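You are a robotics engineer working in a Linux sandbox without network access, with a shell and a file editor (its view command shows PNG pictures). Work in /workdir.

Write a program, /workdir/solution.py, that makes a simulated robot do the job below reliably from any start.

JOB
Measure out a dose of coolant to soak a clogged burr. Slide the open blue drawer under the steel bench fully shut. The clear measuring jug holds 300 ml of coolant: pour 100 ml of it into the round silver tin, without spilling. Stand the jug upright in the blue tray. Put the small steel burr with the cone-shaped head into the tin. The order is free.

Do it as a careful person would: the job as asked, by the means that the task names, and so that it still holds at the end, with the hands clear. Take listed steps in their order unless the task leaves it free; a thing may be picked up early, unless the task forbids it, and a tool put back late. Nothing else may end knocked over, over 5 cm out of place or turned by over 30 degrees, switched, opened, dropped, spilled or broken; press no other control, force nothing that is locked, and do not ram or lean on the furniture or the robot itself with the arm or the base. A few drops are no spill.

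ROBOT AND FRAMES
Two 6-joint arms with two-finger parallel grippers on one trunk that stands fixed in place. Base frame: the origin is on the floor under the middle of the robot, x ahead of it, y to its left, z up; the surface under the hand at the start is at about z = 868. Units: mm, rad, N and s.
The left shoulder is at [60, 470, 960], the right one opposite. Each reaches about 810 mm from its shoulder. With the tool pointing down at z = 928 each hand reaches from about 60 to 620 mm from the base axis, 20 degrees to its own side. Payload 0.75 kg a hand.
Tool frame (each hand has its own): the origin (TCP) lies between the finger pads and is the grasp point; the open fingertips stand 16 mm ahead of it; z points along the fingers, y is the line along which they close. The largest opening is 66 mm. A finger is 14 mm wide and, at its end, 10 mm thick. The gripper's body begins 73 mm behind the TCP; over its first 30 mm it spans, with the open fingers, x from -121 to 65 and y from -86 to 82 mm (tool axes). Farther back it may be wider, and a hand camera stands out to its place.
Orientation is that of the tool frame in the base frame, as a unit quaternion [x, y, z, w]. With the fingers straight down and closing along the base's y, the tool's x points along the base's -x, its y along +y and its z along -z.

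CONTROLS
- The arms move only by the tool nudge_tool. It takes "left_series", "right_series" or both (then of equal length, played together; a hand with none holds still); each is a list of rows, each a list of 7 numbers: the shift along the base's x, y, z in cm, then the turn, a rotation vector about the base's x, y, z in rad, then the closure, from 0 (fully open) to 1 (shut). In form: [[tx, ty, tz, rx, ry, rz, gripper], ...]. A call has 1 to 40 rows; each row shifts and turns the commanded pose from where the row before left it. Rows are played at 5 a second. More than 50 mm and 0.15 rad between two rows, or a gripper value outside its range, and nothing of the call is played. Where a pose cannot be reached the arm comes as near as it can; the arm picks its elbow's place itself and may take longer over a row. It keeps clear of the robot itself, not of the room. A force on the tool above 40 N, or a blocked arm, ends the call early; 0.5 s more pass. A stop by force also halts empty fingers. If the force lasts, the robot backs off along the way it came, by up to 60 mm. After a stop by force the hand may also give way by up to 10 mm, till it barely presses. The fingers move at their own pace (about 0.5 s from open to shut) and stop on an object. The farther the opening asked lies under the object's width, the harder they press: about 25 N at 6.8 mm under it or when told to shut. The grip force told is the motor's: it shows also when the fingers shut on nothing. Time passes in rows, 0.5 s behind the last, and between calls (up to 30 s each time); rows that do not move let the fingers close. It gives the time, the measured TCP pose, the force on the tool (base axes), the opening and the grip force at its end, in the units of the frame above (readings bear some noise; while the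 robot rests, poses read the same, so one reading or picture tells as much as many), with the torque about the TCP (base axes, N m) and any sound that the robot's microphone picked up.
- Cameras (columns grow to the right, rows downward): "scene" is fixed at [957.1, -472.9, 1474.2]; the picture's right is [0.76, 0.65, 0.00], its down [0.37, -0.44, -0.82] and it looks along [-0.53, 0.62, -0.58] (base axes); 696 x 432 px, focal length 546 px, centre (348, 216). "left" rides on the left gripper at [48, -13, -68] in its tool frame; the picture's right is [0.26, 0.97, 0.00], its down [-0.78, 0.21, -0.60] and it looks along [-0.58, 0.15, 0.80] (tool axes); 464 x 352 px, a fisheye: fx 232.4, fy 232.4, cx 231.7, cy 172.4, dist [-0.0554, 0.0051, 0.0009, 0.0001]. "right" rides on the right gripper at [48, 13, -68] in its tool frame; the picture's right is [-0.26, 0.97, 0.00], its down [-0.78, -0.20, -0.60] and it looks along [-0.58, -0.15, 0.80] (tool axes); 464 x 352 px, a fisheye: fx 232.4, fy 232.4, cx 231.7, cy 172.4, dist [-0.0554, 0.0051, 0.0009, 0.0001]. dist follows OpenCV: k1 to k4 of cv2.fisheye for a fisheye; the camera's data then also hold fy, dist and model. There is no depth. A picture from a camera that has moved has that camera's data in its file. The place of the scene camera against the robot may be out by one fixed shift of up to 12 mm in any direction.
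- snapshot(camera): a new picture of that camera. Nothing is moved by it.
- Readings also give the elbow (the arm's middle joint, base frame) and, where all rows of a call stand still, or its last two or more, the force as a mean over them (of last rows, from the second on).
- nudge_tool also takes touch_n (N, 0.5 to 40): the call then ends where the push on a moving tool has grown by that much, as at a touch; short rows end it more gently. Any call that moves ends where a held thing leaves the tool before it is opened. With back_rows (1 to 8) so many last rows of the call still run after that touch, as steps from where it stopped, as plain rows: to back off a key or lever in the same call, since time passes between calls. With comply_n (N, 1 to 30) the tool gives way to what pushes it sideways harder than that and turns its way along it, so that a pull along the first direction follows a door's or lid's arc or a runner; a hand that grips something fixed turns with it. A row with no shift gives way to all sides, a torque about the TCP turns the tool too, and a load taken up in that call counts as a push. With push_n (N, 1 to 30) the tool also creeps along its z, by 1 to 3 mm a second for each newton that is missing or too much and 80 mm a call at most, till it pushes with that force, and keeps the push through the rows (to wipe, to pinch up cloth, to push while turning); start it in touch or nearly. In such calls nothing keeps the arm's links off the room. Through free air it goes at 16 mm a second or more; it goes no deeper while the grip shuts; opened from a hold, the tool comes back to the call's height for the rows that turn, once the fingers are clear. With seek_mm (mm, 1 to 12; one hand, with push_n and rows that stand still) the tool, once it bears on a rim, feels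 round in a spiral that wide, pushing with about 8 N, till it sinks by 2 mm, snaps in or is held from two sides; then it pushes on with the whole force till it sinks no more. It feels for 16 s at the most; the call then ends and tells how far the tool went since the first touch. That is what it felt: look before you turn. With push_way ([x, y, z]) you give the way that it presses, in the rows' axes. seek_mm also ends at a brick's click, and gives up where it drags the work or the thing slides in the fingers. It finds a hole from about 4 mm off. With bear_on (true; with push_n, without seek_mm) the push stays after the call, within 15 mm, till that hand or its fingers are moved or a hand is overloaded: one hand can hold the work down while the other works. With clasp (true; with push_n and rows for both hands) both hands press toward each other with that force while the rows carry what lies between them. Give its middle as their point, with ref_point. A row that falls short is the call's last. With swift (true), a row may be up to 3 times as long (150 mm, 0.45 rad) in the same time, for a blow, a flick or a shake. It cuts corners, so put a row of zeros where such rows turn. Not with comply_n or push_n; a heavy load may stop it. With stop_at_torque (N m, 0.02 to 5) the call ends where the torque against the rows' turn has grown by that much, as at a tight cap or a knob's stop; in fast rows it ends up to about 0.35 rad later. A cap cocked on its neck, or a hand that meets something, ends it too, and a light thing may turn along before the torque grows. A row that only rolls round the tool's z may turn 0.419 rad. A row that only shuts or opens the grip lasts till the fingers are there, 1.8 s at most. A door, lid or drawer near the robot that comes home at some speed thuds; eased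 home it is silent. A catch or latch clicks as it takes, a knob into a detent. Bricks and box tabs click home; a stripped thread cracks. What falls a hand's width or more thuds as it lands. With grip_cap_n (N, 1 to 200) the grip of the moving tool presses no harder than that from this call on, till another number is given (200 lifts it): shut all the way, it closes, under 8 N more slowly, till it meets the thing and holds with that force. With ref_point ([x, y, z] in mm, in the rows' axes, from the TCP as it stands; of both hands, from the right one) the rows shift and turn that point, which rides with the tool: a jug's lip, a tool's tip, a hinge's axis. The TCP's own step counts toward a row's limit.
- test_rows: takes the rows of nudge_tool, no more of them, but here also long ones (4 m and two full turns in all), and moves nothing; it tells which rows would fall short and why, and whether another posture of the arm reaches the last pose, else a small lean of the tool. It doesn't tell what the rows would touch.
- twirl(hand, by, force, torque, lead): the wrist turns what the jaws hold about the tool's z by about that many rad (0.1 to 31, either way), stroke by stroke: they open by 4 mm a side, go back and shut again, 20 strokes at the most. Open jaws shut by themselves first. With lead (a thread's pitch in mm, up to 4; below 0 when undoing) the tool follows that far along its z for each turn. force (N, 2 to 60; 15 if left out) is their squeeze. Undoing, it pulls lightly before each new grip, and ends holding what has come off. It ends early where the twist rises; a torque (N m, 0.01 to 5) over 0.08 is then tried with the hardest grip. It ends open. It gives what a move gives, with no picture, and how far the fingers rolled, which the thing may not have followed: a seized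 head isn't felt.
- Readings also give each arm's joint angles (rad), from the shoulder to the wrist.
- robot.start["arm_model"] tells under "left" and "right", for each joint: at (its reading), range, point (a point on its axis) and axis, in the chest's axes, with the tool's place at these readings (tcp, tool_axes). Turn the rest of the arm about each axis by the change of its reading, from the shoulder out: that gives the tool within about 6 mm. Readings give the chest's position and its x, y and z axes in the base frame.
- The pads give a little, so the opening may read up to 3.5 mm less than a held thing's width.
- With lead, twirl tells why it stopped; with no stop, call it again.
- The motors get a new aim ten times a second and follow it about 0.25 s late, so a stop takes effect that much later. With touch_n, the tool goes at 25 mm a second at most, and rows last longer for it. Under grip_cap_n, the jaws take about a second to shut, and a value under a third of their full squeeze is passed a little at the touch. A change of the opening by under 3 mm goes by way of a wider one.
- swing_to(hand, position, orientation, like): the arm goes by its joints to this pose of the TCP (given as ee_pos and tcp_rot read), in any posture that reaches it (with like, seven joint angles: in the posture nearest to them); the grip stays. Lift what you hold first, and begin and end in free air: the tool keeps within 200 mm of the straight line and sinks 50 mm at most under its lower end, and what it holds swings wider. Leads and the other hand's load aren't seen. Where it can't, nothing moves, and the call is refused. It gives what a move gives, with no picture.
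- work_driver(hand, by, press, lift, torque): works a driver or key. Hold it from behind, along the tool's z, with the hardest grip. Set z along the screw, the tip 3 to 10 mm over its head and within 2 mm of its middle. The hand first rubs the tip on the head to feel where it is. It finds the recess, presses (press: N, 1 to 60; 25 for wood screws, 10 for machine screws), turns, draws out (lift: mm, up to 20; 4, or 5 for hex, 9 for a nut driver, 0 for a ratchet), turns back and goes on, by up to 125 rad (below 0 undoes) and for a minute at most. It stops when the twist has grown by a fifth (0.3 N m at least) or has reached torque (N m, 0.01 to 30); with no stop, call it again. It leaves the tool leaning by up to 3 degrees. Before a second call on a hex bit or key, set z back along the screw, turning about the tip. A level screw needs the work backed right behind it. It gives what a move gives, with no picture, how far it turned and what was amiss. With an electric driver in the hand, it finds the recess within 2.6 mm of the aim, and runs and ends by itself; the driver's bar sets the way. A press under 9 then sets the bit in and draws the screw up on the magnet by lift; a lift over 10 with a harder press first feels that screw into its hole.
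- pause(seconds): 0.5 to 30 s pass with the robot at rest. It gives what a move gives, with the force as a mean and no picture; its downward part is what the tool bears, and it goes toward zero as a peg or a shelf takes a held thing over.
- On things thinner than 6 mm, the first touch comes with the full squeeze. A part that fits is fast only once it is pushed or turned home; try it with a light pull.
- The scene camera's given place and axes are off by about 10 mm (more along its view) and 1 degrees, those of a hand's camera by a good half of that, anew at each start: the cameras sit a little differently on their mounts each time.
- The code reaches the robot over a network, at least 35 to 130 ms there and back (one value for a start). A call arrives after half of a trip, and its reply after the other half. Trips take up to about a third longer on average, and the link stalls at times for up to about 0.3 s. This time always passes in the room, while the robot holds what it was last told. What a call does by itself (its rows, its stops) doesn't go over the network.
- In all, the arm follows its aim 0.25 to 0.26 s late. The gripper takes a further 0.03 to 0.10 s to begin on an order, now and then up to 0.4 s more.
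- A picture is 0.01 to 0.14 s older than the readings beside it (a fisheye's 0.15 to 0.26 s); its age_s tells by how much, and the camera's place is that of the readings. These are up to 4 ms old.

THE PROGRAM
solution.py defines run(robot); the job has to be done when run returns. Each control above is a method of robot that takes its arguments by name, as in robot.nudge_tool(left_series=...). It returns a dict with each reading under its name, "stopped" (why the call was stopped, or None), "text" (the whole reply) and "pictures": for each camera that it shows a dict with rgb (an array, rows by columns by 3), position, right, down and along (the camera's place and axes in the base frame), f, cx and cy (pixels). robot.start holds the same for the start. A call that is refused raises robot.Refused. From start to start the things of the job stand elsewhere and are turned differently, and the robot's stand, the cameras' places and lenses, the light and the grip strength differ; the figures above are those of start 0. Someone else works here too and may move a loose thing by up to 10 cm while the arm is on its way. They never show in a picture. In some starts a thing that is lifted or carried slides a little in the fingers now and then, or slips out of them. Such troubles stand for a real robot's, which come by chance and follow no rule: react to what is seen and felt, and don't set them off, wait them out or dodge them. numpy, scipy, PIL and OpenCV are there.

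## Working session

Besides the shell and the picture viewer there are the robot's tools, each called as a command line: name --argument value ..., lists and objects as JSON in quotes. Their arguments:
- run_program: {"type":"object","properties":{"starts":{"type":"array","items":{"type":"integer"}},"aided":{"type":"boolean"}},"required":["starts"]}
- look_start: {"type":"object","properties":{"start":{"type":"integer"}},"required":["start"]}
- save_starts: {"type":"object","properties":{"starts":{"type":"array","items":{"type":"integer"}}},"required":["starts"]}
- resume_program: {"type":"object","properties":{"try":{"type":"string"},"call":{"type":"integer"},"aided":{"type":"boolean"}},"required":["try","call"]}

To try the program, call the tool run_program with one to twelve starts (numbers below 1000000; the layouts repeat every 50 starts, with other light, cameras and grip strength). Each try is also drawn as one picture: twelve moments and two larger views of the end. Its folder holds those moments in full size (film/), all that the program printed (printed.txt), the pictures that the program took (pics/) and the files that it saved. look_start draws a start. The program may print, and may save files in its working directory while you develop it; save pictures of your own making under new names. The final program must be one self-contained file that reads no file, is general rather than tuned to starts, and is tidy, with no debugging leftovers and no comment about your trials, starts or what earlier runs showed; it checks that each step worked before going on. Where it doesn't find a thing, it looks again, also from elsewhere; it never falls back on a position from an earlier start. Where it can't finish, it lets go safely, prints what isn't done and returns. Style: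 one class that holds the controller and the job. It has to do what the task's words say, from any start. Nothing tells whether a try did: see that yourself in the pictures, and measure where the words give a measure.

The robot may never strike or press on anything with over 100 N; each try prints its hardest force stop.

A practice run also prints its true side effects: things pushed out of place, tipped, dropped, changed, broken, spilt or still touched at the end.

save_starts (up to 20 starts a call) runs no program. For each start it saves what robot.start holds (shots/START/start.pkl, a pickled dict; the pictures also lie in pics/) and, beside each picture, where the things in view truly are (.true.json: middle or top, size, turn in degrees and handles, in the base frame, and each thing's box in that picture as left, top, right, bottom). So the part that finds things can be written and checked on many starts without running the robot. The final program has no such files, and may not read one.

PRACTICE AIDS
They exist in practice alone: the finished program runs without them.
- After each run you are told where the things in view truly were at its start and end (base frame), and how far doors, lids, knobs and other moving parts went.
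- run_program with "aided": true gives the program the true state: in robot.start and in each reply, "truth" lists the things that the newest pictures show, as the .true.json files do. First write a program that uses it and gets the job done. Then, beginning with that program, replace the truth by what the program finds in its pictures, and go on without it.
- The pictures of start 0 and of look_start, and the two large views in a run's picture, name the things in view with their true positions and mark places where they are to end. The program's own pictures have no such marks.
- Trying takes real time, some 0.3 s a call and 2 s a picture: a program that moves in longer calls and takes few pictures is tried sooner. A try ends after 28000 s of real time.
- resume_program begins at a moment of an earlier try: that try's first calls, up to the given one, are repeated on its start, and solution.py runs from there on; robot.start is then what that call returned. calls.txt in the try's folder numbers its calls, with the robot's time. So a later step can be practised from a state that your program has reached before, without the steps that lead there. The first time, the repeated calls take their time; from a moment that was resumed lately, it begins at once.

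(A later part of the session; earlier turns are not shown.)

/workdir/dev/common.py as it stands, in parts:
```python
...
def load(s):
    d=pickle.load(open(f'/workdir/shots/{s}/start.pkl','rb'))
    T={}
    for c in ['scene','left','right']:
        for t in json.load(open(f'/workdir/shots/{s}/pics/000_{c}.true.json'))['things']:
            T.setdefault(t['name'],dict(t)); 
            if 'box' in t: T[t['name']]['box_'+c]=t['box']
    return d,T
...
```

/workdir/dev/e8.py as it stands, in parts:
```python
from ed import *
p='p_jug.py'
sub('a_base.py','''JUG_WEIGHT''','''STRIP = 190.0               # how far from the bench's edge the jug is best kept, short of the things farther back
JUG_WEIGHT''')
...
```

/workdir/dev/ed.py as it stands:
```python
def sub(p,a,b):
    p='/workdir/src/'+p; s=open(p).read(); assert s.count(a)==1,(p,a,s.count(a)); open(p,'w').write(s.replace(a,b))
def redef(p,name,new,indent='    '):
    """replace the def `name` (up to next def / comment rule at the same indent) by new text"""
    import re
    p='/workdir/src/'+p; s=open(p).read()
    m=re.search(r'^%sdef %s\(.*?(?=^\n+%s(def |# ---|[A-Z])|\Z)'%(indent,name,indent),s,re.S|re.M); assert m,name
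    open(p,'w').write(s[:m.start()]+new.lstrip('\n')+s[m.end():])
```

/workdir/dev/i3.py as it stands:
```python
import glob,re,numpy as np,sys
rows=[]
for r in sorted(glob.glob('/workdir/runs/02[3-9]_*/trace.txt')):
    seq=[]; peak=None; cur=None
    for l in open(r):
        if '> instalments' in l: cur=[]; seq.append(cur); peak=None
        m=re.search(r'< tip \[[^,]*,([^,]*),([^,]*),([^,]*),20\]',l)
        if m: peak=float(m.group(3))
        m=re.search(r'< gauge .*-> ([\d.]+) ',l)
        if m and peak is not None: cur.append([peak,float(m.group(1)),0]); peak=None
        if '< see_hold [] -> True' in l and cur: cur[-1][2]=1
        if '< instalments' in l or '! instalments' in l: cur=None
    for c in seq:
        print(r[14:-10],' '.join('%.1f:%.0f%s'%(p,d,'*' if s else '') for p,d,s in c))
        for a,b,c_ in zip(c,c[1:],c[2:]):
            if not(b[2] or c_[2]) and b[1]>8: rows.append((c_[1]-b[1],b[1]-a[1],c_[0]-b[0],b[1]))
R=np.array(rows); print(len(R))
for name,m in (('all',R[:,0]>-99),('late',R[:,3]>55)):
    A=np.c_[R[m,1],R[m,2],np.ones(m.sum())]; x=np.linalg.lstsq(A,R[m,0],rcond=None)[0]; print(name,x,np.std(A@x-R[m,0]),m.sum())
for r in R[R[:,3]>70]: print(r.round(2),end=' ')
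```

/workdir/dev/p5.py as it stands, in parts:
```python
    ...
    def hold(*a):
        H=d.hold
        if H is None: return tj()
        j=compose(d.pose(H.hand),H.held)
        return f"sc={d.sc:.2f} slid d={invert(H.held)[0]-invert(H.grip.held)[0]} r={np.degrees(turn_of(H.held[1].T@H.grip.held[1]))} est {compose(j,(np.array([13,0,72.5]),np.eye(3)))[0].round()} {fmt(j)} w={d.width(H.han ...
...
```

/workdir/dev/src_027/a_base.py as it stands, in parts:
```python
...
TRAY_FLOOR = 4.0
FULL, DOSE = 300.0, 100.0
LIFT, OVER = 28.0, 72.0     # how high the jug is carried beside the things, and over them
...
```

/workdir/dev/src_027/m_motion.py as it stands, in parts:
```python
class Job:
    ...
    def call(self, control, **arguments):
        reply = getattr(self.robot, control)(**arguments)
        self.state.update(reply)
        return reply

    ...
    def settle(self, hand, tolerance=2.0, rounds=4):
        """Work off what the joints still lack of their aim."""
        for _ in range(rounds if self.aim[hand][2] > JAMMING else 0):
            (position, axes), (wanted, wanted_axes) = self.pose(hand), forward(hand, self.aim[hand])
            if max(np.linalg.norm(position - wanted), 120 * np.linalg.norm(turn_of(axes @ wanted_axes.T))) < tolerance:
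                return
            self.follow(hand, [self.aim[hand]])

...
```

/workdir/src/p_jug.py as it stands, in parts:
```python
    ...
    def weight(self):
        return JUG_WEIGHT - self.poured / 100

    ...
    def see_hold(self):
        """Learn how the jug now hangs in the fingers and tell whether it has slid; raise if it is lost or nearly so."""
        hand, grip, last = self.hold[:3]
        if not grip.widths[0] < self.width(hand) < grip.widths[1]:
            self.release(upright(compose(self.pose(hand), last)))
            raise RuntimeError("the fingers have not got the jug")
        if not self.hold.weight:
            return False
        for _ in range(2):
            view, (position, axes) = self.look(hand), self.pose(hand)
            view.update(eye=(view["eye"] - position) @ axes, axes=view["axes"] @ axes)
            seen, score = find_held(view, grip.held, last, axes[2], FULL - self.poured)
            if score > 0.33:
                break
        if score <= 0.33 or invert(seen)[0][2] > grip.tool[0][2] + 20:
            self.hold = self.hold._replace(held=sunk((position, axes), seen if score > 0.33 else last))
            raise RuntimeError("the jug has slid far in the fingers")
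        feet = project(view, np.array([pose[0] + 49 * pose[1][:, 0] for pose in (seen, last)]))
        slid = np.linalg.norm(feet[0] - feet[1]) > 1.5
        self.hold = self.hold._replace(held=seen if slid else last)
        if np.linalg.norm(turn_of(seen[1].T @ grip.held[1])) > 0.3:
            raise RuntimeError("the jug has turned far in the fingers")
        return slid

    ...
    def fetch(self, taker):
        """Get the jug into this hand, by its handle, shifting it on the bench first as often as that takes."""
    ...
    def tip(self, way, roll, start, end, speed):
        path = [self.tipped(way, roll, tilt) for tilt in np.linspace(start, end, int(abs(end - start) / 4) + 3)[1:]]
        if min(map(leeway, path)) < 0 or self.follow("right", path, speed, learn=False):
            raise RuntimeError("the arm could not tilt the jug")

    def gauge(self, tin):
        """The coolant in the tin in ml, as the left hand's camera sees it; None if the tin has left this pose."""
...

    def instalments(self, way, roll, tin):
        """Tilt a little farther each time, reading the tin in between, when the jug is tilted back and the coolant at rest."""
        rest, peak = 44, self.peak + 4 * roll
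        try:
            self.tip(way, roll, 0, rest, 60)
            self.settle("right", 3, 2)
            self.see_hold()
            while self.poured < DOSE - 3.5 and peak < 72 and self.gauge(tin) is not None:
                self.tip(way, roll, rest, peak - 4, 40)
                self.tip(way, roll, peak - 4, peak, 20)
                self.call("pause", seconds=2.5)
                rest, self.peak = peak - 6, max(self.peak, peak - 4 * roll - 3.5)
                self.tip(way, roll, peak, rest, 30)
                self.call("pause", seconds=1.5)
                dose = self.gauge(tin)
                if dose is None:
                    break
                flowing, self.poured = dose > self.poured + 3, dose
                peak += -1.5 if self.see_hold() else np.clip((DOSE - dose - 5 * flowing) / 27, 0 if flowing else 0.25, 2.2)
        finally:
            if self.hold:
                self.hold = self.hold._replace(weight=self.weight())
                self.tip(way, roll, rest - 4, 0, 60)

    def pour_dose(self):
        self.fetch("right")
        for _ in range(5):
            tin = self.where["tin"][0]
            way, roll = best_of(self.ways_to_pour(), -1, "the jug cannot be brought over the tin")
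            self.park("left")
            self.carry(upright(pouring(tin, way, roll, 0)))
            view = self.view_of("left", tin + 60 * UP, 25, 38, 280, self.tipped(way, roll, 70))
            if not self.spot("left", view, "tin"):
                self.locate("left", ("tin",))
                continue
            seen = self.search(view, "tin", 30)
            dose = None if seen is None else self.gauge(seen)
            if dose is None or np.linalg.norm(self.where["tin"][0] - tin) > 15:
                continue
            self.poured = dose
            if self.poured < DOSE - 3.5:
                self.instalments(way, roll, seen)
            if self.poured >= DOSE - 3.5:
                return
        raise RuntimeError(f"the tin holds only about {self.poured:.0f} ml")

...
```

```bash
cd /workdir/dev; sed -i "s/if m and peak is not None: cur/if m and peak is not None and cur is not None: cur/; s/cur=None\$/cur=None; peak=None/" i3.py; sed -i 's/seq=\[\]; peak=None; cur=None; peak=None/seq=[]; peak=None; cur=None/' i3.py; python i3.py | tail -n +17
```

```text
026_start3 56.6:0 58.8:0
026_start3 57.5:20 59.7:21 61.9:47 63.6:89 63.9:100
026_start36 56.3:0 58.5:0 60.7:37 62.8:81 63.4:102
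026_start37 56.3:0 58.5:0 60.7:14 62.9:61 64.1:94 64.2:98
026_start4 56.3:0 58.5:0 60.7:32 62.9:76 63.6:97
026_start6 57.4:0 59.6:0 61.8:18 64.0:69 65.0:93 65.1:100
026_start9 57.4:0 59.6:0 61.8:33 64.0:73 64.8:98
027_start10 56.6:0* 55.1:0 57.3:0 59.5:26 61.7:73 62.5:92 62.6:104
027_start107 56.3:0 58.5:2 60.7:39 62.7:85 63.1:147*
027_start12 57.1:0 59.3:0 61.5:41 63.5:80 64.1:101
027_start15 56.0:0 58.2:0 60.4:17 62.6:68 63.6:91 63.7:106
027_start16 56.0:0 58.2:0 60.4:10 62.6:61 63.9:90 64.1:102
027_start17 56.0:0 58.2:0 60.4:32 62.6:82 63.1:101
027_start18 56.3:2* 54.8:0 57.0:3
027_start18 56.3:0 58.5:35* 57.0:33 59.2:33 61.4:56 62.8:88 63.1:102
027_start20 56.8:0 59.0:0 61.2:8 63.4:61 64.7:88 65.0:104
027_start55 56.0:0* 54.5:0 56.7:0 58.9:0 61.1:35 63.3:80 63.9:100
027_start57 56.3:0 58.5:0 60.7:22 62.9:65 64.0:93 64.0:108
027_start6 57.4:0 59.6:0 61.8:23 64.0:72 64.9:96 64.9:101
027_start8 56.8:0 59.0:0 61.2:34 63.4:81 64.0:94 64.0:106
82
all [ 0.25906759 16.11400147 -0.4185576 ] 7.246132417151194 82
late [-0.03307869 17.47244443  9.41207282] 2.54763361178107 47
[ 9.92 42.42  0.2  89.64] [18.05 50.1   0.63 77.91] [ 6.94 18.05  0.   95.96] [13.12 41.5   0.15 91.04] [ 6.94 40.09  0.23 88.87] [ 8.51  6.94  0.   95.81] [16.27 37.81  0.37 84.93] [10.88 26.73  0.21 89.24] [18.37 47.44  0.54 80.39] [14.7  47.53  0.49 81.69] [ 4.35 14.7   0.   96.39] [19.27 40.13  0.57 79.62] [11.27 30.66  0.14 91.13] [13.85 33.23  0.24 88.35] [14.18 41.11  0.45 82.69] [17.78 46.78  0.53 80.62] [14.78 51.1   0.34 85.86] [11.56 41.22  0.23 88.71] [21.11 44.24  0.53 80.8 ] [3.550e+00 3.321e+01 2.000e-02 9.430e+01] [21.16 43.88  0.7  76.04] [7.020e+00 2.426e+01 8.000e-02 9.277e+01] [25.24 40.31  0.81 73.14] [18.79 46.71  0.81 73.04] [12.46 18.79  0.12 91.83] [20.39 39.27  0.55 80.19] [15.27 22.86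  0.14 91.17] [11.84 28.97  0.2  89.66] [19.17 49.15  0.5  81.62] [13.72 31.96  0.26 88.03] [16.36 26.69  0.27 87.63] [20.81 45.03  0.57 79.65] [1.493e+01 2.793e+01 7.000e-02 9.316e+01] [24.9  48.98  0.86 71.57] [ 4.92 24.9   0.   96.47] [12.54 46.79  0.51 81.09] [1.263e+01 1.254e+01 5.000e-02 9.363e+01] 
```

```bash
cd /workdir/runs; for s in 107 55 8 15 18; do echo == $s; grep -n -B2 -A9 '! see_hold' 027_start$s/trace.txt | grep -v -E "< move|set_grip|< reach|! carry|! stand_for" | sed -E 's/F=\[[^]]*\]//; s/b=[0-9.]* //; s/\[\[[^]]*\]\]//; s/the jug has//; s/in the fingers//' | cut -c1-235; grep -E "< put_jug|< release" 027_start$s/trace.txt | grep release | sed -E 's/\[\(//' | cut -c1-150; done
```

```text
== 107
173-200 338.0 < see_hold [] -> False sc=0.67 slid d=[ 7.7 -0.5  9.4] r=[-0.   8.2 -0.3] est [ 608. -202. 1022.] ([ 612. -189.  949.] yaw-111 tilt0.2) w=21.8 q3=81  TRUE [605.0, -206.0, 1022.0] y-112.0 t1 f947.0
174-202 340.8 < see_hold [] -> False sc=0.54 slid d=[ 7.7 -0.5  9.4] r=[-0.   8.2 -0.3] est [ 607. -200.  980.] ([ 611. -188.  907.] yaw-111 tilt0.5) w=21.8 q3=86  TRUE [604.0, -205.0, 980.0] y-111.0 t1 f905.0
175:206 361.8 ! see_hold  turned far  sc=0.75 slid d=[ 2.6 -1.  12. ] r=[-0.1 19.9  0.6] est [439. -47. 969.] ([438. -47. 895.] yaw167 tilt10.8) w=21.8 q3=75  TRUE [437.0, -50.0, 965.0] y166.0 t12 f876.0
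178-206 361.8 ! stow_jug  turned far  
179-206 361.8 > recover []
180-208 364.0 > stand_down []
182-209 364.9 > put_jug [([438. -48. 880.] yaw167 tilt0.0)]
103 186.2 < release [488. -50. 880.] yaw-156 tilt0.0)] -> None TRUE [479.0, -56.0, 952.0] y-155.0 t0 f880.0
220 379.6 < release [438. -48. 880.] yaw167 tilt0.0)] -> None TRUE [425.0, -46.0, 952.0] y167.0 t0 f880.0
273 463.9 < release [593. 230. 884.] yaw123 tilt0.0)] -> None TRUE [587.0, 235.0, 956.0] y122.0 t0 f884.0
== 55
196-222 376.5 < take_jug  -> None sc=0.55 slid d=[-1.3 -1.   3.9] r=[-0.1  0.2  0.3] est [476. -15. 953.] ([489. -14. 880.] yaw180 tilt0.3) w=21.7 q3=65  TRUE [484.0, -15.0, 953.0] y180.0 t0 f880.0
197-222 376.5 > carry [([610. 260. 884.] yaw-167 tilt0.0)]
198:224 379.8 ! see_hold  slid far  sc=0.56 slid d=[-1.1 -0.5 42.7] r=[-0.6 -2.3 -0. ] est [483. -14. 954.] ([500. -15. 883.] yaw180 tilt3.3) w=21.7 q3=61  TRUE [490.0, -15.0, 953.0] y180.0 t1 f880.0
200-224 379.8 ! stow_jug  slid far  
201-224 379.8 > recover []
202-226 381.8 > stand_down []
204-227 383.6 > put_jug [([499. -36. 880.] yaw180 tilt0.0)]
200 340.6 < release [477. -20. 880.] yaw180 tilt0.0)] -> None TRUE [473.0, -16.0, 952.0] y-179.0 t0 f880.0
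233 396.1 < release [499. -36. 880.] yaw180 tilt0.0)] -> None TRUE [492.0, -39.0, 952.0] y-176.0 t0 f880.0
271 458.0 < release [507. -50. 880.] yaw144 tilt0.0)] -> None TRUE [501.0, -43.0, 952.0] y147.0 t0 f880.0
314 518.8 < release [593. 259. 884.] yaw-147 tilt0.0)] -> None TRUE [595.0, 250.0, 956.0] y-148.0 t0 f884.0
== 8
221-256 459.1 < see_hold [] -> True sc=0.73 slid d=[-1.   0.5 -4.1] r=[-0.1  2.9  0.6] est [510.  19. 985.] ([521.  18. 912.] yaw180 tilt1.7) w=21.7 q3=69  TRUE [507.0, 5.0, 986.0] y179.0 t1 f912.0
222-258 460.8 < see_hold [] -> True sc=0.50 slid d=[ 1.8  0.5 11.7] r=[-0.  13.7  0.2] est [516.  16. 966.] ([517.  16. 892.] yaw180 tilt9.7) w=23.4 q3=70  TRUE [517.0, 1.0, 953.0] y178.0 t0 f880.0
223:260 463.9 ! see_hold  slid far  sc=0.45 slid d=[12.9  1.  40.7] r=[ 0.3 16.1  0.6] est [546.  16. 954.] ([557.  16. 882.] yaw179 tilt1.8) w=21.8 q3=71  TRUE [534.0, 2.0, 960.0] y179.0 t1 f886.0
225-260 463.9 ! stow_jug  slid far  
226-260 463.9 > recover []
227-262 466.0 > stand_down []
229-263 466.8 > put_jug [([556.  16. 880.] yaw179 tilt0.0)]
--
263-296 511.8 < take_jug  -> None sc=0.64 slid d=[5.5 1.1 2. ] r=[0.1 2.5 0.5] est [558.  10. 946.] ([568.  10. 873.] yaw177 tilt2.3) w=21.8 q3=63  TRUE [549.0, -4.0, 953.0] y176.0 t0 f880.0
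264-296 511.8 > carry [([690. 360. 884.] yaw-144 tilt0.0)]
265:298 515.5 ! see_hold  slid far  sc=0.48 slid d=[ 3.8  1.5 43.9] r=[ 0.2  4.3 -0.2] est [562.  14. 953.] ([574.  13. 881.] yaw178 tilt0.7) w=21.8 q3=60  TRUE [557.0, -2.0, 954.0] y177.0 t1 f879.0
267-298 515.5 ! stow_jug  slid far  
268-298 515.5 > recover []
269-300 517.6 > stand_down []
271-301 518.4 > put_jug [([573.  13. 880.] yaw178 tilt0.0)]
106 229.4 < release [522. -34. 880.] yaw-114 tilt0.0)] -> None TRUE [514.0, -52.0, 952.0] y-119.0 t0 f880.0
235 421.2 < release [512.  10. 880.] yaw180 tilt0.0)] -> None TRUE [495.0, 4.0, 952.0] y179.0 t0 f880.0
273 477.9 < release [556.  16. 880.] yaw179 tilt0.0)] -> None TRUE [538.0, -3.0, 952.0] y177.0 t0 f880.0
310 529.0 < release [573.  13. 880.] yaw178 tilt0.0)] -> None TRUE [558.0, -6.0, 952.0] y176.0 t0 f880.0
340 576.5 < release [542.  10. 880.] yaw156 tilt0.0)] -> None TRUE [528.0, 1.0, 952.0] y155.0 t0 f880.0
387 639.9 < release [690. 360. 884.] yaw-174 tilt0.0)] -> None TRUE [686.0, 341.0, 956.0] y-175.0 t0 f884.0
== 15
155-186 312.4 < see_hold [] -> False sc=0.63 slid d=[ 2.7 -0.3  7.2] r=[ 0.   7.3 -0.3] est [ 554. -236.  978.] ([ 556. -223.  906.] yaw-102 tilt0.7) w=22.0 q3=91  TRUE [559.0, -239.0, 979.0] y-102.0 t1 f905.0
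156-190 334.3 < see_hold [] -> True sc=0.64 slid d=[ 3.8 -0.2 10.7] r=[ 0.  14.4 -0.1] est [446. -49. 971.] ([451. -50. 897.] yaw168 tilt6.5) w=21.8 q3=75  TRUE [446.0, -49.0, 970.0] y167.0 t7 f888.0
157:192 336.7 ! see_hold  turned far  sc=0.58 slid d=[ 1.   0.2 11.4] r=[ 0.  18.4 -0.1] est [455. -51. 977.] ([464. -53. 904.] yaw167 tilt2.9) w=21.8 q3=76  TRUE [458.0, -52.0, 973.0] y167.0 t4 f895.0
160-192 336.7 ! stow_jug  turned far  
161-192 336.7 > recover []
162-194 338.8 > stand_down []
164-195 339.7 > put_jug [([464. -53. 880.] yaw168 tilt0.0)]
204 350.4 < release [464. -53. 880.] yaw168 tilt0.0)] -> None TRUE [454.0, -55.0, 952.0] y171.0 t0 f880.0
264 433.4 < release [570. 240. 884.] yaw-153 tilt0.0)] -> None TRUE [562.0, 230.0, 956.0] y-152.0 t0 f884.0
== 18
168-186 344.5 < tip [1.25,0.07,56.98,50.98,30] -> None 
169-188 346.6 < gauge [([ 566. -368.  877.] yaw0 tilt1.5)] -> 3.46 sc=0.80 slid d=[ 4.4 -0.6  9.3] r=[ 0.2 17.1 -0.1] est [ 525. -479. 1007.] ([ 511. -525.  951.] yaw-116 tilt50.6) w=21.8 q3=76  TRUE [523.0, -483.0, 1010.0] y-117.0 t51
170:189 346.6 ! see_hold  turned far  sc=0.80 slid d=[ 4.4 -0.6  9.3] r=[ 0.2 17.1 -0.1] est [ 525. -479. 1007.] ([ 511. -525.  951.] yaw-116 tilt50.6) w=21.8 q3=76  TRUE [523.0, -483.0, 1010.0] y-117.0 t51 f893.0
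171-190 351.8 < tip [1.25,0.07,46.98,0,60] -> None 
172-190 351.8 ! instalments  turned far  
173-190 351.8 ! pour_dose  turned far  
174-190 351.8 > recover []
175-192 353.3 > stand_down []
177-193 354.8 > put_jug [([ 513. -497.  880.] yaw-113 tilt0.0)]
119 234.1 < release [456.  40. 880.] yaw-144 tilt0.0)] -> None TRUE [454.0, 36.0, 952.0] y-140.0 t0 f880.0
206 370.1 < release [ 513. -497.  880.] yaw-113 tilt0.0)] -> None TRUE [508.0, -512.0, 952.0] y-114.0 t0 f880.0
328 552.5 < release [456.  10. 880.] yaw180 tilt0.0)] -> None TRUE [442.0, 11.0, 952.0] y180.0 t0 f880.0
382 631.6 < release [570. 330. 884.] yaw-169 tilt0.0)] -> None TRUE [565.0, 325.0, 956.0] y-168.0 t0 f884.0
```

```bash
cd /workdir/dev; cat > e_tmp.py <<'EOF'
from ed import *
redef('p_jug.py','instalments','''
    def instalments(self, way, roll, tin):
        """Tilt a little farther each time, reading the tin in between, when the jug is tilted back and the coolant at rest."""
        rest, peak = 48, None
        try:
            self.tip(way, roll, 0, rest, 60)
            self.settle("right", 3, 2)
            while (dose := self.gauge(tin)) is not None:
                flowing, self.poured = dose > self.poured + 3, dose
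                slid = self.see_hold()
                peak = self.peak + 4 * roll if peak is None else peak + (-1.5 if slid else tilt_step(DOSE - dose, flowing))
                if dose >= ENOUGH or peak > 72:
                    break
                self.tip(way, roll, rest, peak, 25)
                self.call("pause", seconds=2.5)
                rest, self.peak = peak - 6, max(self.peak, peak - 4 * roll - 3.5)
                self.tip(way, roll, peak, rest, 30)
                self.call("pause", seconds=1.5)
        finally:
            if self.hold:
                self.hold = self.hold._replace(weight=self.weight())
                self.tip(way, roll, rest - 4, 0, 60)
''')
sub('p_jug.py','''            if self.poured < DOSE - 3.5:
                self.instalments(way, roll, seen)
            if self.poured >= DOSE - 3.5:''','''            if self.poured < ENOUGH:
                self.instalments(way, roll, seen)
            if self.poured >= ENOUGH:''')
sub('a_base.py','FULL, DOSE = 300.0, 100.0','FULL, DOSE, ENOUGH = 300.0, 100.0, 95.0')
s=open('/workdir/src/f_grips.py').read()
open('/workdir/src/f_grips.py','w').write(s+'''

def tilt_step(lacking, flowing):
    """By how many degrees to tilt farther than the last time for so many ml; if it ran then, about 9 ml are still to come."""
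    if not flowing:
        return np.clip(lacking / 27, 0.25, 2)
    return (lacking - 9.4) / 18.5 if lacking < 75 else 2
''')
EOF
python e_tmp.py; python --version; grep -n "gauge" ../src/*.py
```

```text
Python 3.13.15
../src/p_jug.py:288:    def gauge(self, tin):
../src/p_jug.py:305:            while (dose := self.gauge(tin)) is not None:
../src/p_jug.py:333:            dose = None if seen is None else self.gauge(seen)
```

```bash
cd /workdir/dev; python - <<'EOF'
from ed import *
sub('p_jug.py','''    def pour_dose(self):
        self.fetch("right")
''','''    def pour_dose(self):
        if self.poured >= ENOUGH:
            return
        self.fetch("right")
''')
EOF
cat > i4.py <<'EOF'
import pickle,glob,numpy as np,sys
for r in sorted(glob.glob('/workdir/runs/%s_*'%sys.argv[1])):
    try: L=pickle.load(open(r+'/log.pkl','rb'))
    except Exception as e: continue
    last={}; out=[]
    for e in L:
        for k,t in e['T'].items():
            if 'drawer' in k or k=='raw tray': continue
            c=np.array(t.get('centre') or t.get('top'))
            if k in last and np.linalg.norm(c-last[k][0])>12:
                held=(k=='measuring jug' and (e['hold'] or last[k][1] or e['tag'] in('put_jug','stand_down','stand_for'))) or (k=='cone burr' and e['tag'] in('take_burr','drop_burr') and c[2]>890)
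                if not held: out.append('%s n%d %s %s'%(k,e['n'],e['tag'],(c-last[k][0]).round()))
            last[k]=c,e['hold']
    if out: print(r[14:],out)
EOF
python i4.py '02[467]'
```

```text
024_start0 ['hex key n9 survey [ 430. -420.  132.]', 'hex key n14 survey [-430.  420. -132.]', 'hex key n47 push_drawer [60.  0.  0.]', 'hex key n52 put_burr [ 370. -420.  132.]', 'cone burr n75 drop_burr [-21. -16. -59.]']
024_start13 ['hex key n9 survey [ 430. -420.  132.]', 'hex key n12 survey [-430.  420. -132.]', 'spanner n12 survey [ 0. 60.  0.]', 'spanner n25 shut_drawer [  0. -60.   0.]', 'hex key n42 push_drawer [60.  0.  0.]', 'hex key n47 put_burr [ 370. -420.  132.]', 'cone burr n69 drop_burr [  5.  -3. -76.]']
024_start19 ['hex key n9 survey [ 430. -420.  132.]', 'hex key n12 survey [-430.  420. -132.]', 'hex key n44 push_drawer [60.  0.  0.]', 'hex key n51 put_burr [ 370. -420.  132.]', 'cone burr n73 drop_burr [  9.   5. -69.]', 'measuring jug n100 pour_dose [13. 13.  0.]']
024_start2 ['hex key n9 survey [ 430. -420.  132.]', 'hex key n12 survey [-430.  420. -132.]', 'hex key n42 push_drawer [59.  0.  0.]', 'hex key n47 put_burr [ 371. -420.  132.]', 'cone burr n70 drop_burr [  1.  -5. -70.]']
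024_start24 ['hex key n9 survey [ 430. -420.  132.]', 'hex key n12 survey [-430.  420. -132.]', 'hex key n43 push_drawer [60.  0.  0.]', 'hex key n50 take_burr [ 370. -420.  132.]', 'cone burr n69 drop_burr [ -2.   2. -70.]', 'measuring jug n131 stow_jug [-40. -41. -21.]', 'blue parts tray n131 stow_jug [ 0. 14.  0.]']
024_start3 ['hex key n9 survey [ 430. -420.  132.]', 'hex key n25 shut_drawer [-430.  420. -132.]', 'hex key n44 push_drawer [60.  0.  0.]', 'hex key n49 put_burr [ 370. -420.  132.]', 'cone burr n77 drop_burr [  4.   1. -72.]']
024_start36 ['hex key n9 survey [ 430. -420.  132.]', 'hex key n12 survey [-430.  420. -132.]', 'hex key n44 push_drawer [60.  0.  0.]', 'hex key n49 put_burr [ 370. -420.  132.]', 'cone burr n78 drop_burr [ -2.   4. -77.]']
024_start37 ['hex key n9 survey [ 430. -420.  132.]', 'hex key n12 survey [-430.  420. -132.]', 'hex key n42 push_drawer [59.  0.  0.]', 'hex key n47 put_burr [ 371. -420.  132.]', 'cone burr n73 drop_burr [ -2.   4. -77.]', 'measuring jug n118 pour_dose [203. -43. -24.]', 'index card n118 pour_dose [-21. -45.   0.]']
024_start4 ['hex key n7 survey [-430.  420. -132.]', 'hex key n9 survey [ 430. -420.  132.]', 'hex key n14 survey [-430.  420. -132.]', 'hex key n46 push_drawer [60.  0.  0.]', 'hex key n51 put_burr [ 370. -420.  132.]', 'cone burr n74 drop_burr [  0.  -1. -76.]']
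024_start5 ['hex key n9 survey [ 430. -420.  132.]', 'hex key n12 survey [-430.  420. -132.]', 'hex key n43 push_drawer [60.  0.  0.]', 'hex key n48 put_burr [ 370. -420.  132.]', 'offcut tin n51 take_burr [56. 23.  0.]', 'cone burr n79 drop_burr [  0.  -1. -74.]']
024_start57 ['hex key n9 survey [ 430. -420.  132.]', 'hex key n14 survey [-430.  420. -132.]', 'hex key n48 push_drawer [60.  0.  0.]', 'hex key n53 put_burr [ 370. -420.  132.]', 'cone burr n77 drop_burr [ -3.   0. -71.]']
024_start6 ['hex key n9 survey [ 430. -420.  132.]', 'hex key n12 survey [-430.  420. -132.]', 'hex key n43 push_drawer [60.  0.  0.]', 'hex key n48 put_burr [ 370. -420.  132.]', 'cone burr n71 drop_burr [  0.   3. -71.]', 'measuring jug n119 pour_dose [ 42. -55.   0.]', 'measuring jug n166 pour_dose [   8. -116.    3.]', 'index card n166 pour_dose [-31. -50.   2.]', 'index card n201 put_jug [30.  0. -2.]']
026_start10 ['hex key n9 survey [ 430. -420.  132.]', 'hex key n12 survey [-430.  420. -132.]', 'hex key n45 push_drawer [60.  0.  0.]', 'hex key n50 put_burr [ 370. -420.  132.]', 'cone burr n78 drop_burr [ -2.  -1. -75.]', 'offcut tin n262 stow_jug [-10.  28.   0.]']
026_start11 ['hex key n9 survey [ 430. -420.  132.]', 'hex key n12 survey [-430.  420. -132.]', 'hex key n43 push_drawer [60.  0.  0.]', 'hex key n48 put_burr [ 370. -420.  132.]', 'cone burr n71 drop_burr [ -4.   1. -74.]']
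026_start14 ['hex key n9 survey [ 430. -420.  132.]', 'hex key n18 survey [-430.  420. -132.]', 'hex key n47 push_drawer [60.  0.  0.]', 'hex key n52 put_burr [ 370. -420.  132.]', 'cone burr n79 drop_burr [  4.  -3. -73.]']
026_start17 ['hex key n25 shut_drawer [-430.  420. -132.]', 'hex key n49 push_drawer [-33.   0.   0.]', 'hex key n74 push_drawer [93.  0.  0.]', 'spanner n74 push_drawer [92.  0.  0.]', 'hex key n77 put_burr [ 370. -420.  132.]', 'cone burr n102 drop_burr [ -1.  -3. -72.]']
026_start19 ['hex key n9 survey [ 430. -420.  132.]', 'hex key n12 survey [-430.  420. -132.]', 'hex key n46 push_drawer [60.  0.  0.]', 'hex key n53 put_burr [ 370. -420.  132.]', 'cone burr n75 drop_burr [  3.   2. -71.]']
026_start24 ['hex key n9 survey [ 430. -420.  132.]', 'hex key n12 survey [-430.  420. -132.]', 'hex key n43 push_drawer [60.  0.  0.]', 'hex key n48 put_burr [ 370. -420.  132.]', 'cone burr n70 drop_burr [ -3.   2. -71.]']
026_start3 ['hex key n9 survey [ 430. -420.  132.]', 'hex key n25 shut_drawer [-430.  420. -132.]', 'hex key n45 push_drawer [60.  0.  0.]', 'hex key n50 put_burr [ 370. -420.  132.]', 'cone burr n76 drop_burr [  2.   0. -74.]']
026_start36 ['hex key n9 survey [ 430. -420.  132.]', 'hex key n12 survey [-430.  420. -132.]', 'hex key n51 push_drawer [60.  0.  0.]', 'hex key n56 put_burr [ 370. -420.  132.]', 'cone burr n82 drop_burr [ -4.  -1. -74.]']
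026_start37 ['hex key n9 survey [ 430. -420.  132.]', 'hex key n12 survey [-430.  420. -132.]', 'hex key n44 push_drawer [60.  0.  0.]', 'hex key n49 put_burr [ 370. -420.  132.]', 'cone burr n72 drop_burr [  1.  -2. -76.]']
026_start4 ['hex key n7 survey [-430.  420. -132.]', 'hex key n9 survey [ 430. -420.  132.]', 'hex key n12 survey [-430.  420. -132.]', 'hex key n46 push_drawer [60.  0.  0.]', 'hex key n51 put_burr [ 370. -420.  132.]', 'cone burr n75 drop_burr [ -4.   0. -70.]']
026_start6 ['hex key n9 survey [ 430. -420.  132.]', 'hex key n12 survey [-430.  420. -132.]', 'hex key n43 push_drawer [60.  0.  0.]', 'hex key n48 put_burr [ 370. -420.  132.]', 'cone burr n71 drop_burr [  0.   2. -70.]']
026_start9 ['hex key n7 survey [-430.  420. -132.]', 'hex key n9 survey [ 430. -420.  132.]', 'hex key n12 survey [-430.  420. -132.]', 'hex key n44 push_drawer [60.  0.  0.]', 'hex key n49 put_burr [ 370. -420.  132.]', 'cone burr n71 drop_burr [ -2.  -1. -72.]']
027_start10 ['hex key n9 survey [ 430. -420.  132.]', 'hex key n12 survey [-430.  420. -132.]', 'hex key n54 push_drawer [60.  0.  0.]', 'hex key n59 put_burr [ 370. -420.  132.]', 'cone burr n76 take_burr [ 30. -83.   0.]', 'cone burr n111 drop_burr [  0.   6. -74.]']
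027_start107 ['hex key n9 survey [ 430. -420.  132.]', 'hex key n12 survey [-430.  420. -132.]', 'hex key n54 push_drawer [60.  0.  0.]', 'hex key n59 put_burr [ 370. -420.  132.]', 'cone burr n82 drop_burr [ -1.   1. -70.]']
027_start12 ['hex key n9 survey [ 430. -420.  132.]', 'hex key n12 survey [-430.  420. -132.]', 'hex key n58 push_drawer [60.  0.  0.]', 'hex key n63 put_burr [ 370. -420.  132.]', 'cone burr n91 drop_burr [ -7.  -7. -71.]']
027_start15 ['hex key n9 survey [ 430. -420.  132.]', 'hex key n12 survey [-430.  420. -132.]', 'hex key n55 push_drawer [60.  0.  0.]', 'hex key n60 put_burr [ 370. -420.  132.]', 'cone burr n84 drop_burr [  2.  -1. -75.]']
027_start16 ['hex key n9 survey [ 430. -420.  132.]', 'hex key n12 survey [-430.  420. -132.]', 'hex key n53 push_drawer [60.  0.  0.]', 'hex key n58 put_burr [ 370. -420.  132.]', 'cone burr n80 drop_burr [ -1.   3. -73.]']
027_start17 ['hex key n25 shut_drawer [-430.  420. -132.]', 'hex key n54 push_drawer [60.  0.  0.]', 'hex key n59 put_burr [ 370. -420.  132.]', 'cone burr n83 drop_burr [ -2.   3. -75.]']
027_start18 ['hex key n9 survey [ 430. -420.  132.]', 'hex key n16 survey [-430.  420. -132.]', 'hex key n64 push_drawer [60.  0.  0.]', 'hex key n69 put_burr [ 370. -420.  132.]', 'cone burr n93 drop_burr [  3.   4. -75.]']
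027_start20 ['hex key n9 survey [ 430. -420.  132.]', 'hex key n12 survey [-430.  420. -132.]', 'hex key n53 push_drawer [60.  0.  0.]', 'hex key n58 put_burr [ 370. -420.  132.]', 'cone burr n82 drop_burr [  0.  -6. -73.]']
027_start55 ['hex key n9 survey [ 430. -420.  132.]', 'hex key n14 survey [-430.  420. -132.]', 'hex key n54 push_drawer [60.  0.  0.]', 'hex key n59 put_burr [ 370. -420.  132.]', 'cone burr n82 drop_burr [  2.  -4. -73.]']
027_start57 ['hex key n9 survey [ 430. -420.  132.]', 'hex key n12 survey [-430.  420. -132.]', 'hex key n56 push_drawer [60.  0.  0.]', 'hex key n61 put_burr [ 370. -420.  132.]', 'cone burr n85 drop_burr [ -9.  -4. -75.]']
027_start6 ['hex key n9 survey [ 430. -420.  132.]', 'hex key n12 survey [-430.  420. -132.]', 'hex key n51 push_drawer [60.  0.  0.]', 'hex key n56 put_burr [ 370. -420.  132.]', 'cone burr n77 take_burr [  0. -79.   0.]', 'cone burr n108 drop_burr [ -6.   6. -73.]']
027_start8 ['hex key n9 survey [ 430. -420.  132.]', 'hex key n12 survey [-430.  420. -132.]', 'hex key n52 push_drawer [60.  0.  0.]', 'hex key n57 put_burr [ 370. -420.  132.]', 'cone burr n80 drop_burr [ -3.   6. -71.]']
```

```bash
cd /workdir/runs; for s in 12 10; do echo == $s; awk '/> put_burr/{f=1} f{print} /< put_burr/{f=0}' 027_start$s/trace.txt | sed -E 's/ tilt/ t/g; s/-> None//' | cut -c1-175; done; python - <<'EOF'
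import pickle
for s in (12,57,107,55):
    L=pickle.load(open('/workdir/runs/027_start%d/log.pkl'%s,'rb')); last=None
    for e in L:
        t=e['T'].get('offcut tin'); 
        if t and (t['centre'],t['yaw'])!=last: print(s,e['n'],e['tag'],t['centre'],t['yaw'],e['where'].get('tin',[0])[0],e['T']['cone burr']['centre'],e['T']['cone burr']['yaw'],e['T']['cone burr'].get('tilt')); last=(t['centre'],t['yaw'])
EOF
```

```text
== 12
 58 120.0 > put_burr []
 61 125.6 < burr_in [view,[ 474. -276.  880.],220] -> ([ 470. -294.  880.] yaw180 t0.0) 
 63 127.5 < burr_in [view,[ 470. -294.  880.],120] -> ([ 468. -298.  880.] yaw-172 t0.0) 
 63 127.5 > take_burr [([ 468. -298.  880.] yaw-172 t0.0)]
 66 131.0 < burr_in [view,[ 468. -298.  880.],30] -> ([ 468. -296.  880.] yaw180 t0.0) 
 67 132.3 < set_grip [right,24]  p=[ 478. -297.  986.] e=[-1.  0. -0.] r=[-0.1  0.3  0.4] w=24.2 F=[11.1, 2.4, -1.2]
 69 134.8 < move [right,([ 478. -296.  931.] yaw180 t180.0),60]  p=[ 478. -296.  930.] e=[-1. -0. -1.] r=[-0.1 -0.1 -0.3] w=24.2 F=[1.9, 2.4, 5.2]
 70 136.4 < move [right,([ 478. -296.  908.] yaw180 t180.0),30]  p=[ 478. -296.  908.] e=[-0. -0.  0.] r=[ 0.2 -0.2 -0.1] w=24.2 F=[3.2, 0.6, 5.6]
 71 137.3 < move [right,([ 478. -296.  904.] yaw-180 t180.0),15]  p=[ 478. -297.  902.] e=[-1. -1. -2.] r=[-0.1  0.3 -0.1] w=24.2 F=[-10.3, -4.7, 1.4]
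 72 138.3 < move [right,([ 478. -296.  900.] yaw-180 t180.0),15]  p=[ 479. -296.  900.] e=[ 0. -0.  0.] r=[ 0.  -0.1 -0.1] w=24.2 F=[3.1, 0.1, 5.7]
 73 139.2 < move [right,([ 478. -296.  896.] yaw-180 t180.0),15]  p=[ 479. -296.  896.] e=[ 0. -0.  0.] r=[ 0.  0. -0.] w=24.2 F=[1.3, 0.4, 5.2]
 74 140.2 < move [right,([ 478. -296.  892.] yaw-180 t180.0),15]  p=[ 480. -296.  895.] e=[1. 0. 3.] r=[ 0.  -0.2 -0. ] w=23.8 F=[1.7, 0.3, 10.6]
 75 141.2 < move [right,([ 478. -296.  888.] yaw-180 t180.0),15]  p=[ 480. -296.  895.] e=[1. 0. 7.] r=[ 0.1 -0.4  0.1] w=23.8 F=[2.9, 0.3, 16.7]
 77 143.2 < set_grip [right,0]  p=[ 480. -296.  896.] e=[0. 0. 1.] r=[-0.   0.  -0.2] w=4.7 F=[-2.6, -2.0, 0.6]
 78 144.7 < move [right,([ 478. -296.  921.] yaw180 t180.0),40]  p=[ 479. -296.  922.] e=[ 1. -0.  1.] r=[-0.   0.2 -0.4] w=4.6 F=[0.3, 0.2, -8.3]
 79 146.7 < move [right,([ 478. -296.  986.] yaw180 t180.0),60]  p=[ 477. -296.  987.] e=[-1. -0.  1.] r=[ 0.1  0.  -0. ] w=4.6 F=[0.4, -1.5, -8.8]
 79 146.7 < take_burr  -> [10.5 -0.  12. ] 
 79 146.7 > drop_burr [[10.5 -0.  12. ]]
 85 152.9 < spot [right,view,tin] -> True 
 86 155.8 < move [right,([ 551. -207.  910.] yaw119 t170.0),40]  p=[ 552. -206.  912.] e=[1. 0. 2.] r=[ 0.3 -0.2 -0.1] w=4.7 F=[4.3, 2.1, 9.9]
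 87 156.8 < set_grip [right,16]  p=[ 551. -206.  908.] e=[-0.  1. -2.] r=[ 0.3 -0.1  0. ] w=15.5 F=[4.3, 1.7, 6.2]
 88 158.7 < move [right,([ 553. -206.  975.] yaw119 t170.0),60]  p=[ 554. -207.  970.] e=[ 1. -1. -5.] r=[-0.6  0.1 -0.3] w=15.5 F=[-0.6, -1.2, -9.0]
 88 158.7 < drop_burr   
 89 160.5 < set_grip [right,66]  p=[ 554. -207.  973.] e=[ 0. -1. -1.] r=[-0.6  0.1  0. ] w=65.8 F=[0.2, 0.1, -6.7]
 91 162.1 < spot [right,view,tin] -> True 
 91 162.1 < burr_lies_in_tin [] -> True 
 91 162.1 < put_burr   
== 10
 54 117.6 > put_burr []
 57 122.8 < burr_in [view,[ 475. -180.  880.],220] -> ([ 461. -242.  880.] yaw180 t0.0) 
 59 124.8 < burr_in [view,[ 461. -242.  880.],120] -> ([ 459. -252.  880.] yaw180 t0.0) 
 59 124.8 > take_burr [([ 459. -252.  880.] yaw180 t0.0)]
 61 133.2 < burr_in [view,[ 459. -252.  880.],30] -> ([ 461. -248.  880.] yaw180 t0.0) 
 62 134.5 < set_grip [right,24]  p=[ 464. -253.  987.] e=[ 1. -1.  1.] r=[-0.4  0.  -0.1] w=23.9 F=[-14.1, -7.5, -4.8]
 64 137.8 < move [right,([ 459. -248.  929.] yaw-0 t160.0),60]  p=[ 460. -248.  929.] e=[ 1. -0.  0.] r=[ 0.  -0.3 -0.2] w=23.9 F=[-11.2, -6.0, -0.3]
 65 139.4 < move [right,([ 459. -248.  906.] yaw-0 t160.0),30]  p=[ 458. -249.  904.] e=[-1. -1. -1.] r=[-0.1  0.3  0.2] w=23.9 F=[1.4, 2.4, 5.5]
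 68 141.9 < move [right,([ 459. -248.  902.] yaw0 t160.0),15]  p=[ 457. -248.  902.] e=[-2. -0.  0.] r=[-0.3  0.4 -0.3] w=23.9 F=[-10.7, -6.9, -0.2]
 69 142.9 < move [right,([ 459. -248.  898.] yaw0 t160.0),15]  p=[ 458. -247.  900.] e=[-1.  1.  2.] r=[-0.   0.  -0.3] w=23.9 F=[1.0, 2.0, 6.5]
 71 144.8 < set_grip [right,0]  p=[ 457. -247.  900.] e=[-1. -0.  0.] r=[ 0.2  0.2 -0.4] w=0.1 F=[-2.6, -3.1, -4.3]
 72 146.0 < move [right,([ 459. -248.  919.] yaw-0 t160.0),40]  p=[ 458. -247.  921.] e=[-1.  1.  2.] r=[ 0.4  0.  -0.9] w=0.1 F=[0.6, 0.5, -9.1]
 73 147.9 < move [right,([ 428. -248.  978.] yaw-0 t160.0),60]  p=[ 427. -248.  979.] e=[-2.  0.  0.] r=[-0.2  0.3  0.6] w=0.1 F=[1.3, -1.2, -9.0]
 73 147.9 < take_burr   
 74 149.3 < set_grip [right,66]  p=[ 426. -246.  979.] e=[-2.  2.  1.] r=[-0.2  0.2  0.6] w=65.5 F=[3.1, 1.6, -7.1]
 76 151.0 < spot [right,view,tin] -> True 
 78 152.3 < spot [right,view,tin] -> True 
 80 153.7 < spot [right,view,tin] -> True 
 80 153.7 < burr_lies_in_tin [] -> False 
 82 156.0 < burr_in [view,[ 459. -252.  880.],220] -> ([ 487. -336.  880.] yaw-75 t0.0) 
 84 158.1 < burr_in [view,[ 487. -336.  880.],120] -> ([ 489. -336.  880.] yaw-75 t0.0) 
 84 158.1 > take_burr [([ 489. -336.  880.] yaw-75 t0.0)]
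 90 169.5 < burr_in [view,[ 489. -336.  880.],30] -> ([ 491. -334.  880.] yaw-75 t0.0) 
 91 170.8 < set_grip [right,24]  p=[ 489. -333.  986.] e=[ 0. -0.  0.] r=[-0.4  0.1 -0.2] w=24.0 F=[-11.6, -3.3, -4.7]
 93 173.4 < move [right,([ 490. -331.  931.] yaw105 t180.0),60]  p=[ 490. -329.  929.] e=[ 0.  2. -2.] r=[-0.1  0.2  0.1] w=24.0 F=[2.3, -0.5, 5.3]
 94 174.9 < move [right,([ 490. -331.  908.] yaw105 t180.0),30]  p=[ 489. -332.  908.] e=[-1. -1.  0.] r=[-0.   0.   0.2] w=24.0 F=[1.8, 1.8, 6.2]
 95 175.9 < move [right,([ 490. -331.  904.] yaw105 t180.0),15]  p=[ 491. -332.  903.] e=[ 1. -1. -1.] r=[ 0.  -0.2 -0.3] w=24.0 F=[2.4, -0.4, 6.2]
 96 176.9 < move [right,([ 490. -331.  900.] yaw105 t180.0),15]  p=[ 490. -331.  899.] e=[ 0. -1. -1.] r=[-0.2  0.1 -0.3] w=24.0 F=[-1.2, -1.1, 4.7]
 97 177.8 < move [right,([ 490. -331.  896.] yaw105 t180.0),15]  p=[ 490. -331.  896.] e=[-0. -0.  0.] r=[-0.2 -0.1 -0.3] w=24.0 F=[3.0, 0.1, 5.6]
 98 178.8 < move [right,([ 490. -331.  892.] yaw105 t180.0),15]  p=[ 490. -331.  894.] e=[-0. -0.  2.] r=[-0.1 -0.2 -0.3] w=24.1 F=[5.3, 1.0, 11.3]
 99 179.7 < move [right,([ 490. -331.  888.] yaw105 t180.0),15]  p=[ 490. -331.  894.] e=[ 0. -0.  6.] r=[-0.  -0.4 -0.2] w=25.0 F=[7.8, 1.5, 18.2]
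101 181.7 < set_grip [right,0]  p=[ 490. -331.  895.] e=[-0. -0.  1.] r=[ 0.   0.1 -0.3] w=4.6 F=[-1.6, 0.7, -0.5]
102 183.2 < move [right,([ 490. -331.  921.] yaw105 t180.0),40]  p=[ 492. -331.  922.] e=[ 2. -1.  1.] r=[-0.3 -0.1 -0.5] w=4.6 F=[-0.8, -0.8, -8.1]
103 185.2 < move [right,([ 490. -331.  986.] yaw105 t180.0),60]  p=[ 489. -329.  986.] e=[-1.  2. -0.] r=[ 0.6 -0.1  0.1] w=4.6 F=[0.5, -1.0, -8.7]
103 185.2 < take_burr  -> [-3.5 -0.  12. ] 
103 185.2 > drop_burr [[-3.5 -0.  12. ]]
105 187.7 < spot [right,view,tin] -> True 
106 190.6 < move [right,([428. -96. 910.] yaw135 t180.0),40]  p=[427. -95. 909.] e=[-1.  1. -1.] r=[ 0.8  0.1 -0.1] w=4.6 F=[1.9, 3.5, 6.1]
107 192.2 < set_grip [right,16]  p=[427. -96. 909.] e=[-1.  1. -1.] r=[0.6 0.2 0. ] w=15.9 F=[-7.0, -7.9, -4.3]
108 194.1 < move [right,([428. -97. 975.] yaw135 t180.0),60]  p=[430. -97. 978.] e=[ 2. -0.  3.] r=[-0.6 -0.6  0. ] w=15.9 F=[-0.1, -0.9, -8.8]
108 194.1 < drop_burr   
109 195.5 < set_grip [right,66]  p=[430. -97. 981.] e=[ 2. -0.  6.] r=[-0.5 -0.6  0. ] w=65.7 F=[-1.6, -2.0, -7.7]
111 197.2 < spot [right,view,tin] -> True 
111 197.2 < burr_lies_in_tin [] -> True 
111 197.2 < put_burr   
12 5 survey [541.0, -201.0, 905.0] 7.0 [ 519.88542147 -219.16079305  880.        ] [463.0, -300.0, 885.0] -90.0 86
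12 91 drop_burr [536.0, -208.0, 905.0] 7.0 [ 547.1683569  -196.92269411  880.        ] [540.0, -210.0, 889.0] -153.0 86
57 5 survey [492.0, -226.0, 905.0] -5.0 [ 500.05547257 -230.21559874  880.        ] [463.0, -300.0, 885.0] -90.0 86
57 85 drop_burr [493.0, -229.0, 905.0] -5.0 [ 494.36436528 -223.14268725  880.        ] [485.0, -227.0, 889.0] -157.0 86
107 5 survey [492.0, -226.0, 905.0] -5.0 [ 502.53822668 -228.01105529  880.        ] [463.0, -300.0, 885.0] -90.0 86
107 82 drop_burr [495.0, -229.0, 905.0] -6.0 [ 495.47212302 -225.31495422  880.        ] [491.0, -227.0, 889.0] -93.0 86
55 5 survey [467.0, -219.0, 905.0] -147.0 [ 485.09675402 -203.29624733  880.        ] [513.0, -300.0, 885.0] -90.0 86
55 82 drop_burr [470.0, -218.0, 905.0] -154.0 [ 461.00907398 -220.62496153  880.        ] [472.0, -221.0, 889.0] -93.0 86
```

```bash
cd /workdir/runs; for s in 6; do echo == $s; awk '/> take_burr/{f=1} f{print} /< take_burr/{exit}' 027_start$s/trace.txt | sed -E 's/ tilt/ t/g; s/-> None//' | cut -c1-175; done; for r in 02[467]_*; do awk -v r=$r '/> take_burr/{f=1;s=""} f&&/,15\]/{match($0,/e=\[[^]]*\]/); e=substr($0,RSTART+3,RLENGTH-4); n=split(e,a," "); match($0,/F=\[[^]]*\]/); F=substr($0,RSTART+3,RLENGTH-4); split(F,b,", "); match($0,/ p=\[[^]]*\]/); p=substr($0,RSTART+4,RLENGTH-5); split(p,c," "); s=s" "a[n]"/"int(b[3]); z=c[3]} f&&/set_grip \[right,0\]/{match($0,/w=[0-9.]*/); print r,s,"z="z,substr($0,RSTART,RLENGTH); f=0}' $r/trace.txt; done
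```

```text
== 6
 56 110.2 > take_burr [([ 516. -297.  880.] yaw180 t0.0)]
 62 116.7 < burr_in [view,[ 516.  -296.9  880. ],30] -> ([ 516. -297.  880.] yaw180 t0.0) 
 63 118.5 < set_grip [right,24]  p=[ 492. -297.  983.] e=[ 2. -0.  2.] r=[-0.1 -0.2 -0. ] w=24.4 F=[1.0, 1.0, -6.3]
 65 121.2 < move [right,([ 521. -297.  931.] yaw-180 t160.0),60]  p=[ 521. -297.  934.] e=[-0. -0.  3.] r=[ 0.4 -0.2 -0.3] w=24.4 F=[-12.7, -6.0, -0.2]
 66 122.8 < move [right,([ 521. -297.  908.] yaw-180 t160.0),30]  p=[ 522. -298.  909.] e=[ 1. -1.  1.] r=[-0.2 -0.3  0.1] w=24.4 F=[4.5, 1.7, 5.6]
 67 123.8 < move [right,([ 521. -297.  904.] yaw-180 t160.0),15]  p=[ 521. -297.  904.] e=[ 0. -0.  0.] r=[0.1 0.  0. ] w=24.4 F=[4.3, 0.6, 7.4]
 68 124.8 < move [right,([ 521. -297.  900.] yaw-180 t160.0),15]  p=[ 521. -297.  900.] e=[ 0.  0. -0.] r=[ 0.1 -0.   0.1] w=24.4 F=[4.4, 1.9, 6.8]
 69 125.8 < move [right,([ 521. -297.  896.] yaw-180 t160.0),15]  p=[ 521. -297.  898.] e=[ 0. -0.  2.] r=[ 0.2 -0.1 -0.2] w=24.5 F=[3.2, 3.1, 11.2]
 70 126.7 < move [right,([ 521. -297.  892.] yaw-180 t160.0),15]  p=[ 521. -297.  898.] e=[0. 0. 6.] r=[ 0.2 -0.5 -0.1] w=24.7 F=[4.3, 2.2, 17.2]
 72 128.7 < set_grip [right,0]  p=[ 520. -296.  898.] e=[-1.  1.  0.] r=[ 0.2  0.1 -0.3] w=0.0 F=[3.9, 2.2, -1.8]
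 73 130.1 < move [right,([ 521. -297.  921.] yaw-180 t160.0),40]  p=[ 519. -295.  921.] e=[-1.  2. -1.] r=[ 0.4  0.4 -0.1] w=0.0 F=[-1.6, 0.3, -9.9]
 74 132.1 < move [right,([ 490. -297.  981.] yaw-180 t160.0),60]  p=[ 489. -298.  980.] e=[-1. -1. -0.] r=[-0.3 -0.1  0. ] w=0.0 F=[10.5, 4.0, -3.4]
 74 132.1 < take_burr   
024_start0  0./6 1./6 0./6 4./15 8./21 z=896. w=4.6
024_start13  -1./5 1./5 1./6 4./15 z=896. w=4.7
024_start19  -2./3 -1./7 1./13 5./20 z=897. w=4.4
024_start2  -1./5 -0./5 0./6 2./11 6./17 z=894. w=4.4
024_start24  -0./6 2./10 5./18 z=901. w=4.7
024_start3  -0./3 -1./7 1./12 5./18 z=897. w=4.8
024_start36  -0./3 -1./4 0./6 3./14 7./19 z=895. w=4.2
024_start37  1./3 0./5 1./5 4./17 z=896. w=4.4
024_start4  -0./6 -0./6 0./10 4./17 8./24 z=896. w=4.9
024_start5  0./5 -0./5 -0./7 3./17 z=895. w=4.5
024_start57  -2./4 0./7 2./9 6./12 z=896. w=4.4
024_start6  0./6 0./6 2./13 6./16 z=898. w=4.4
026_start10  1./4 1./5 2./6 4./13 8./17 z=894. w=4.7
026_start11  -1./7 1./5 0./5 4./17 8./19 z=896. w=4.2
026_start14  0./5 -0./6 0./9 4./16 8./22 z=896. w=4.6
026_start17  3./5 2./5 4./12 z=900. w=4.4
026_start19  0./6 1./7 1./6 5./17 z=897. w=4.6
026_start24  -0./6 2./11 5./17 9./20 z=901. w=4.5
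026_start3  -0./5 -0./5 1./10 5./17 z=897. w=4.3
026_start36  1./5 2./5 1./6 3./11 7./16 z=895. w=4.6
026_start37  0./3 1./6 1./7 4./17 z=896. w=4.8
026_start4  -1./7 -1./6 1./15 5./19 z=897. w=4.1
026_start6  -1./2 -0./3 2./11 6./17 z=898. w=4.7
026_start9  -0./6 0./5 1./9 5./15 z=897. w=4.1
027_start10  0./0 2./6 z=900. w=0.1
027_start10  -1./6 -1./4 0./5 2./11 6./18 z=894. w=4.6
027_start107  1./6 1./8 5./17 z=901. w=4.4
027_start12  -2./1 0./5 0./5 3./10 7./16 z=895. w=4.7
027_start15  3./4 2./6 2./5 5./12 z=897. w=4.5
027_start16  0./7 1./7 1./6 4./17 z=896. w=4.6
027_start17  0./5 1./6 1./10 5./15 9./21 z=897. w=4.1
027_start18  -1./6 -1./6 -1./7 3./16 7./22 z=895. w=4.5
027_start20  -0./4 1./6 3./12 7./19 z=897. w=4.2
027_start55  -0./6 1./6 1./5 5./15 z=897. w=4.5
027_start57  -1./2 -0./5 2./9 5./12 z=896. w=4.7
027_start6  0./7 -0./6 2./11 6./17 z=898. w=0.0
027_start6  0./6 0./5 1./9 5./16 z=897. w=4.6
027_start8  -1./6 1./8 4./16 8./21 z=900. w=4.9
```

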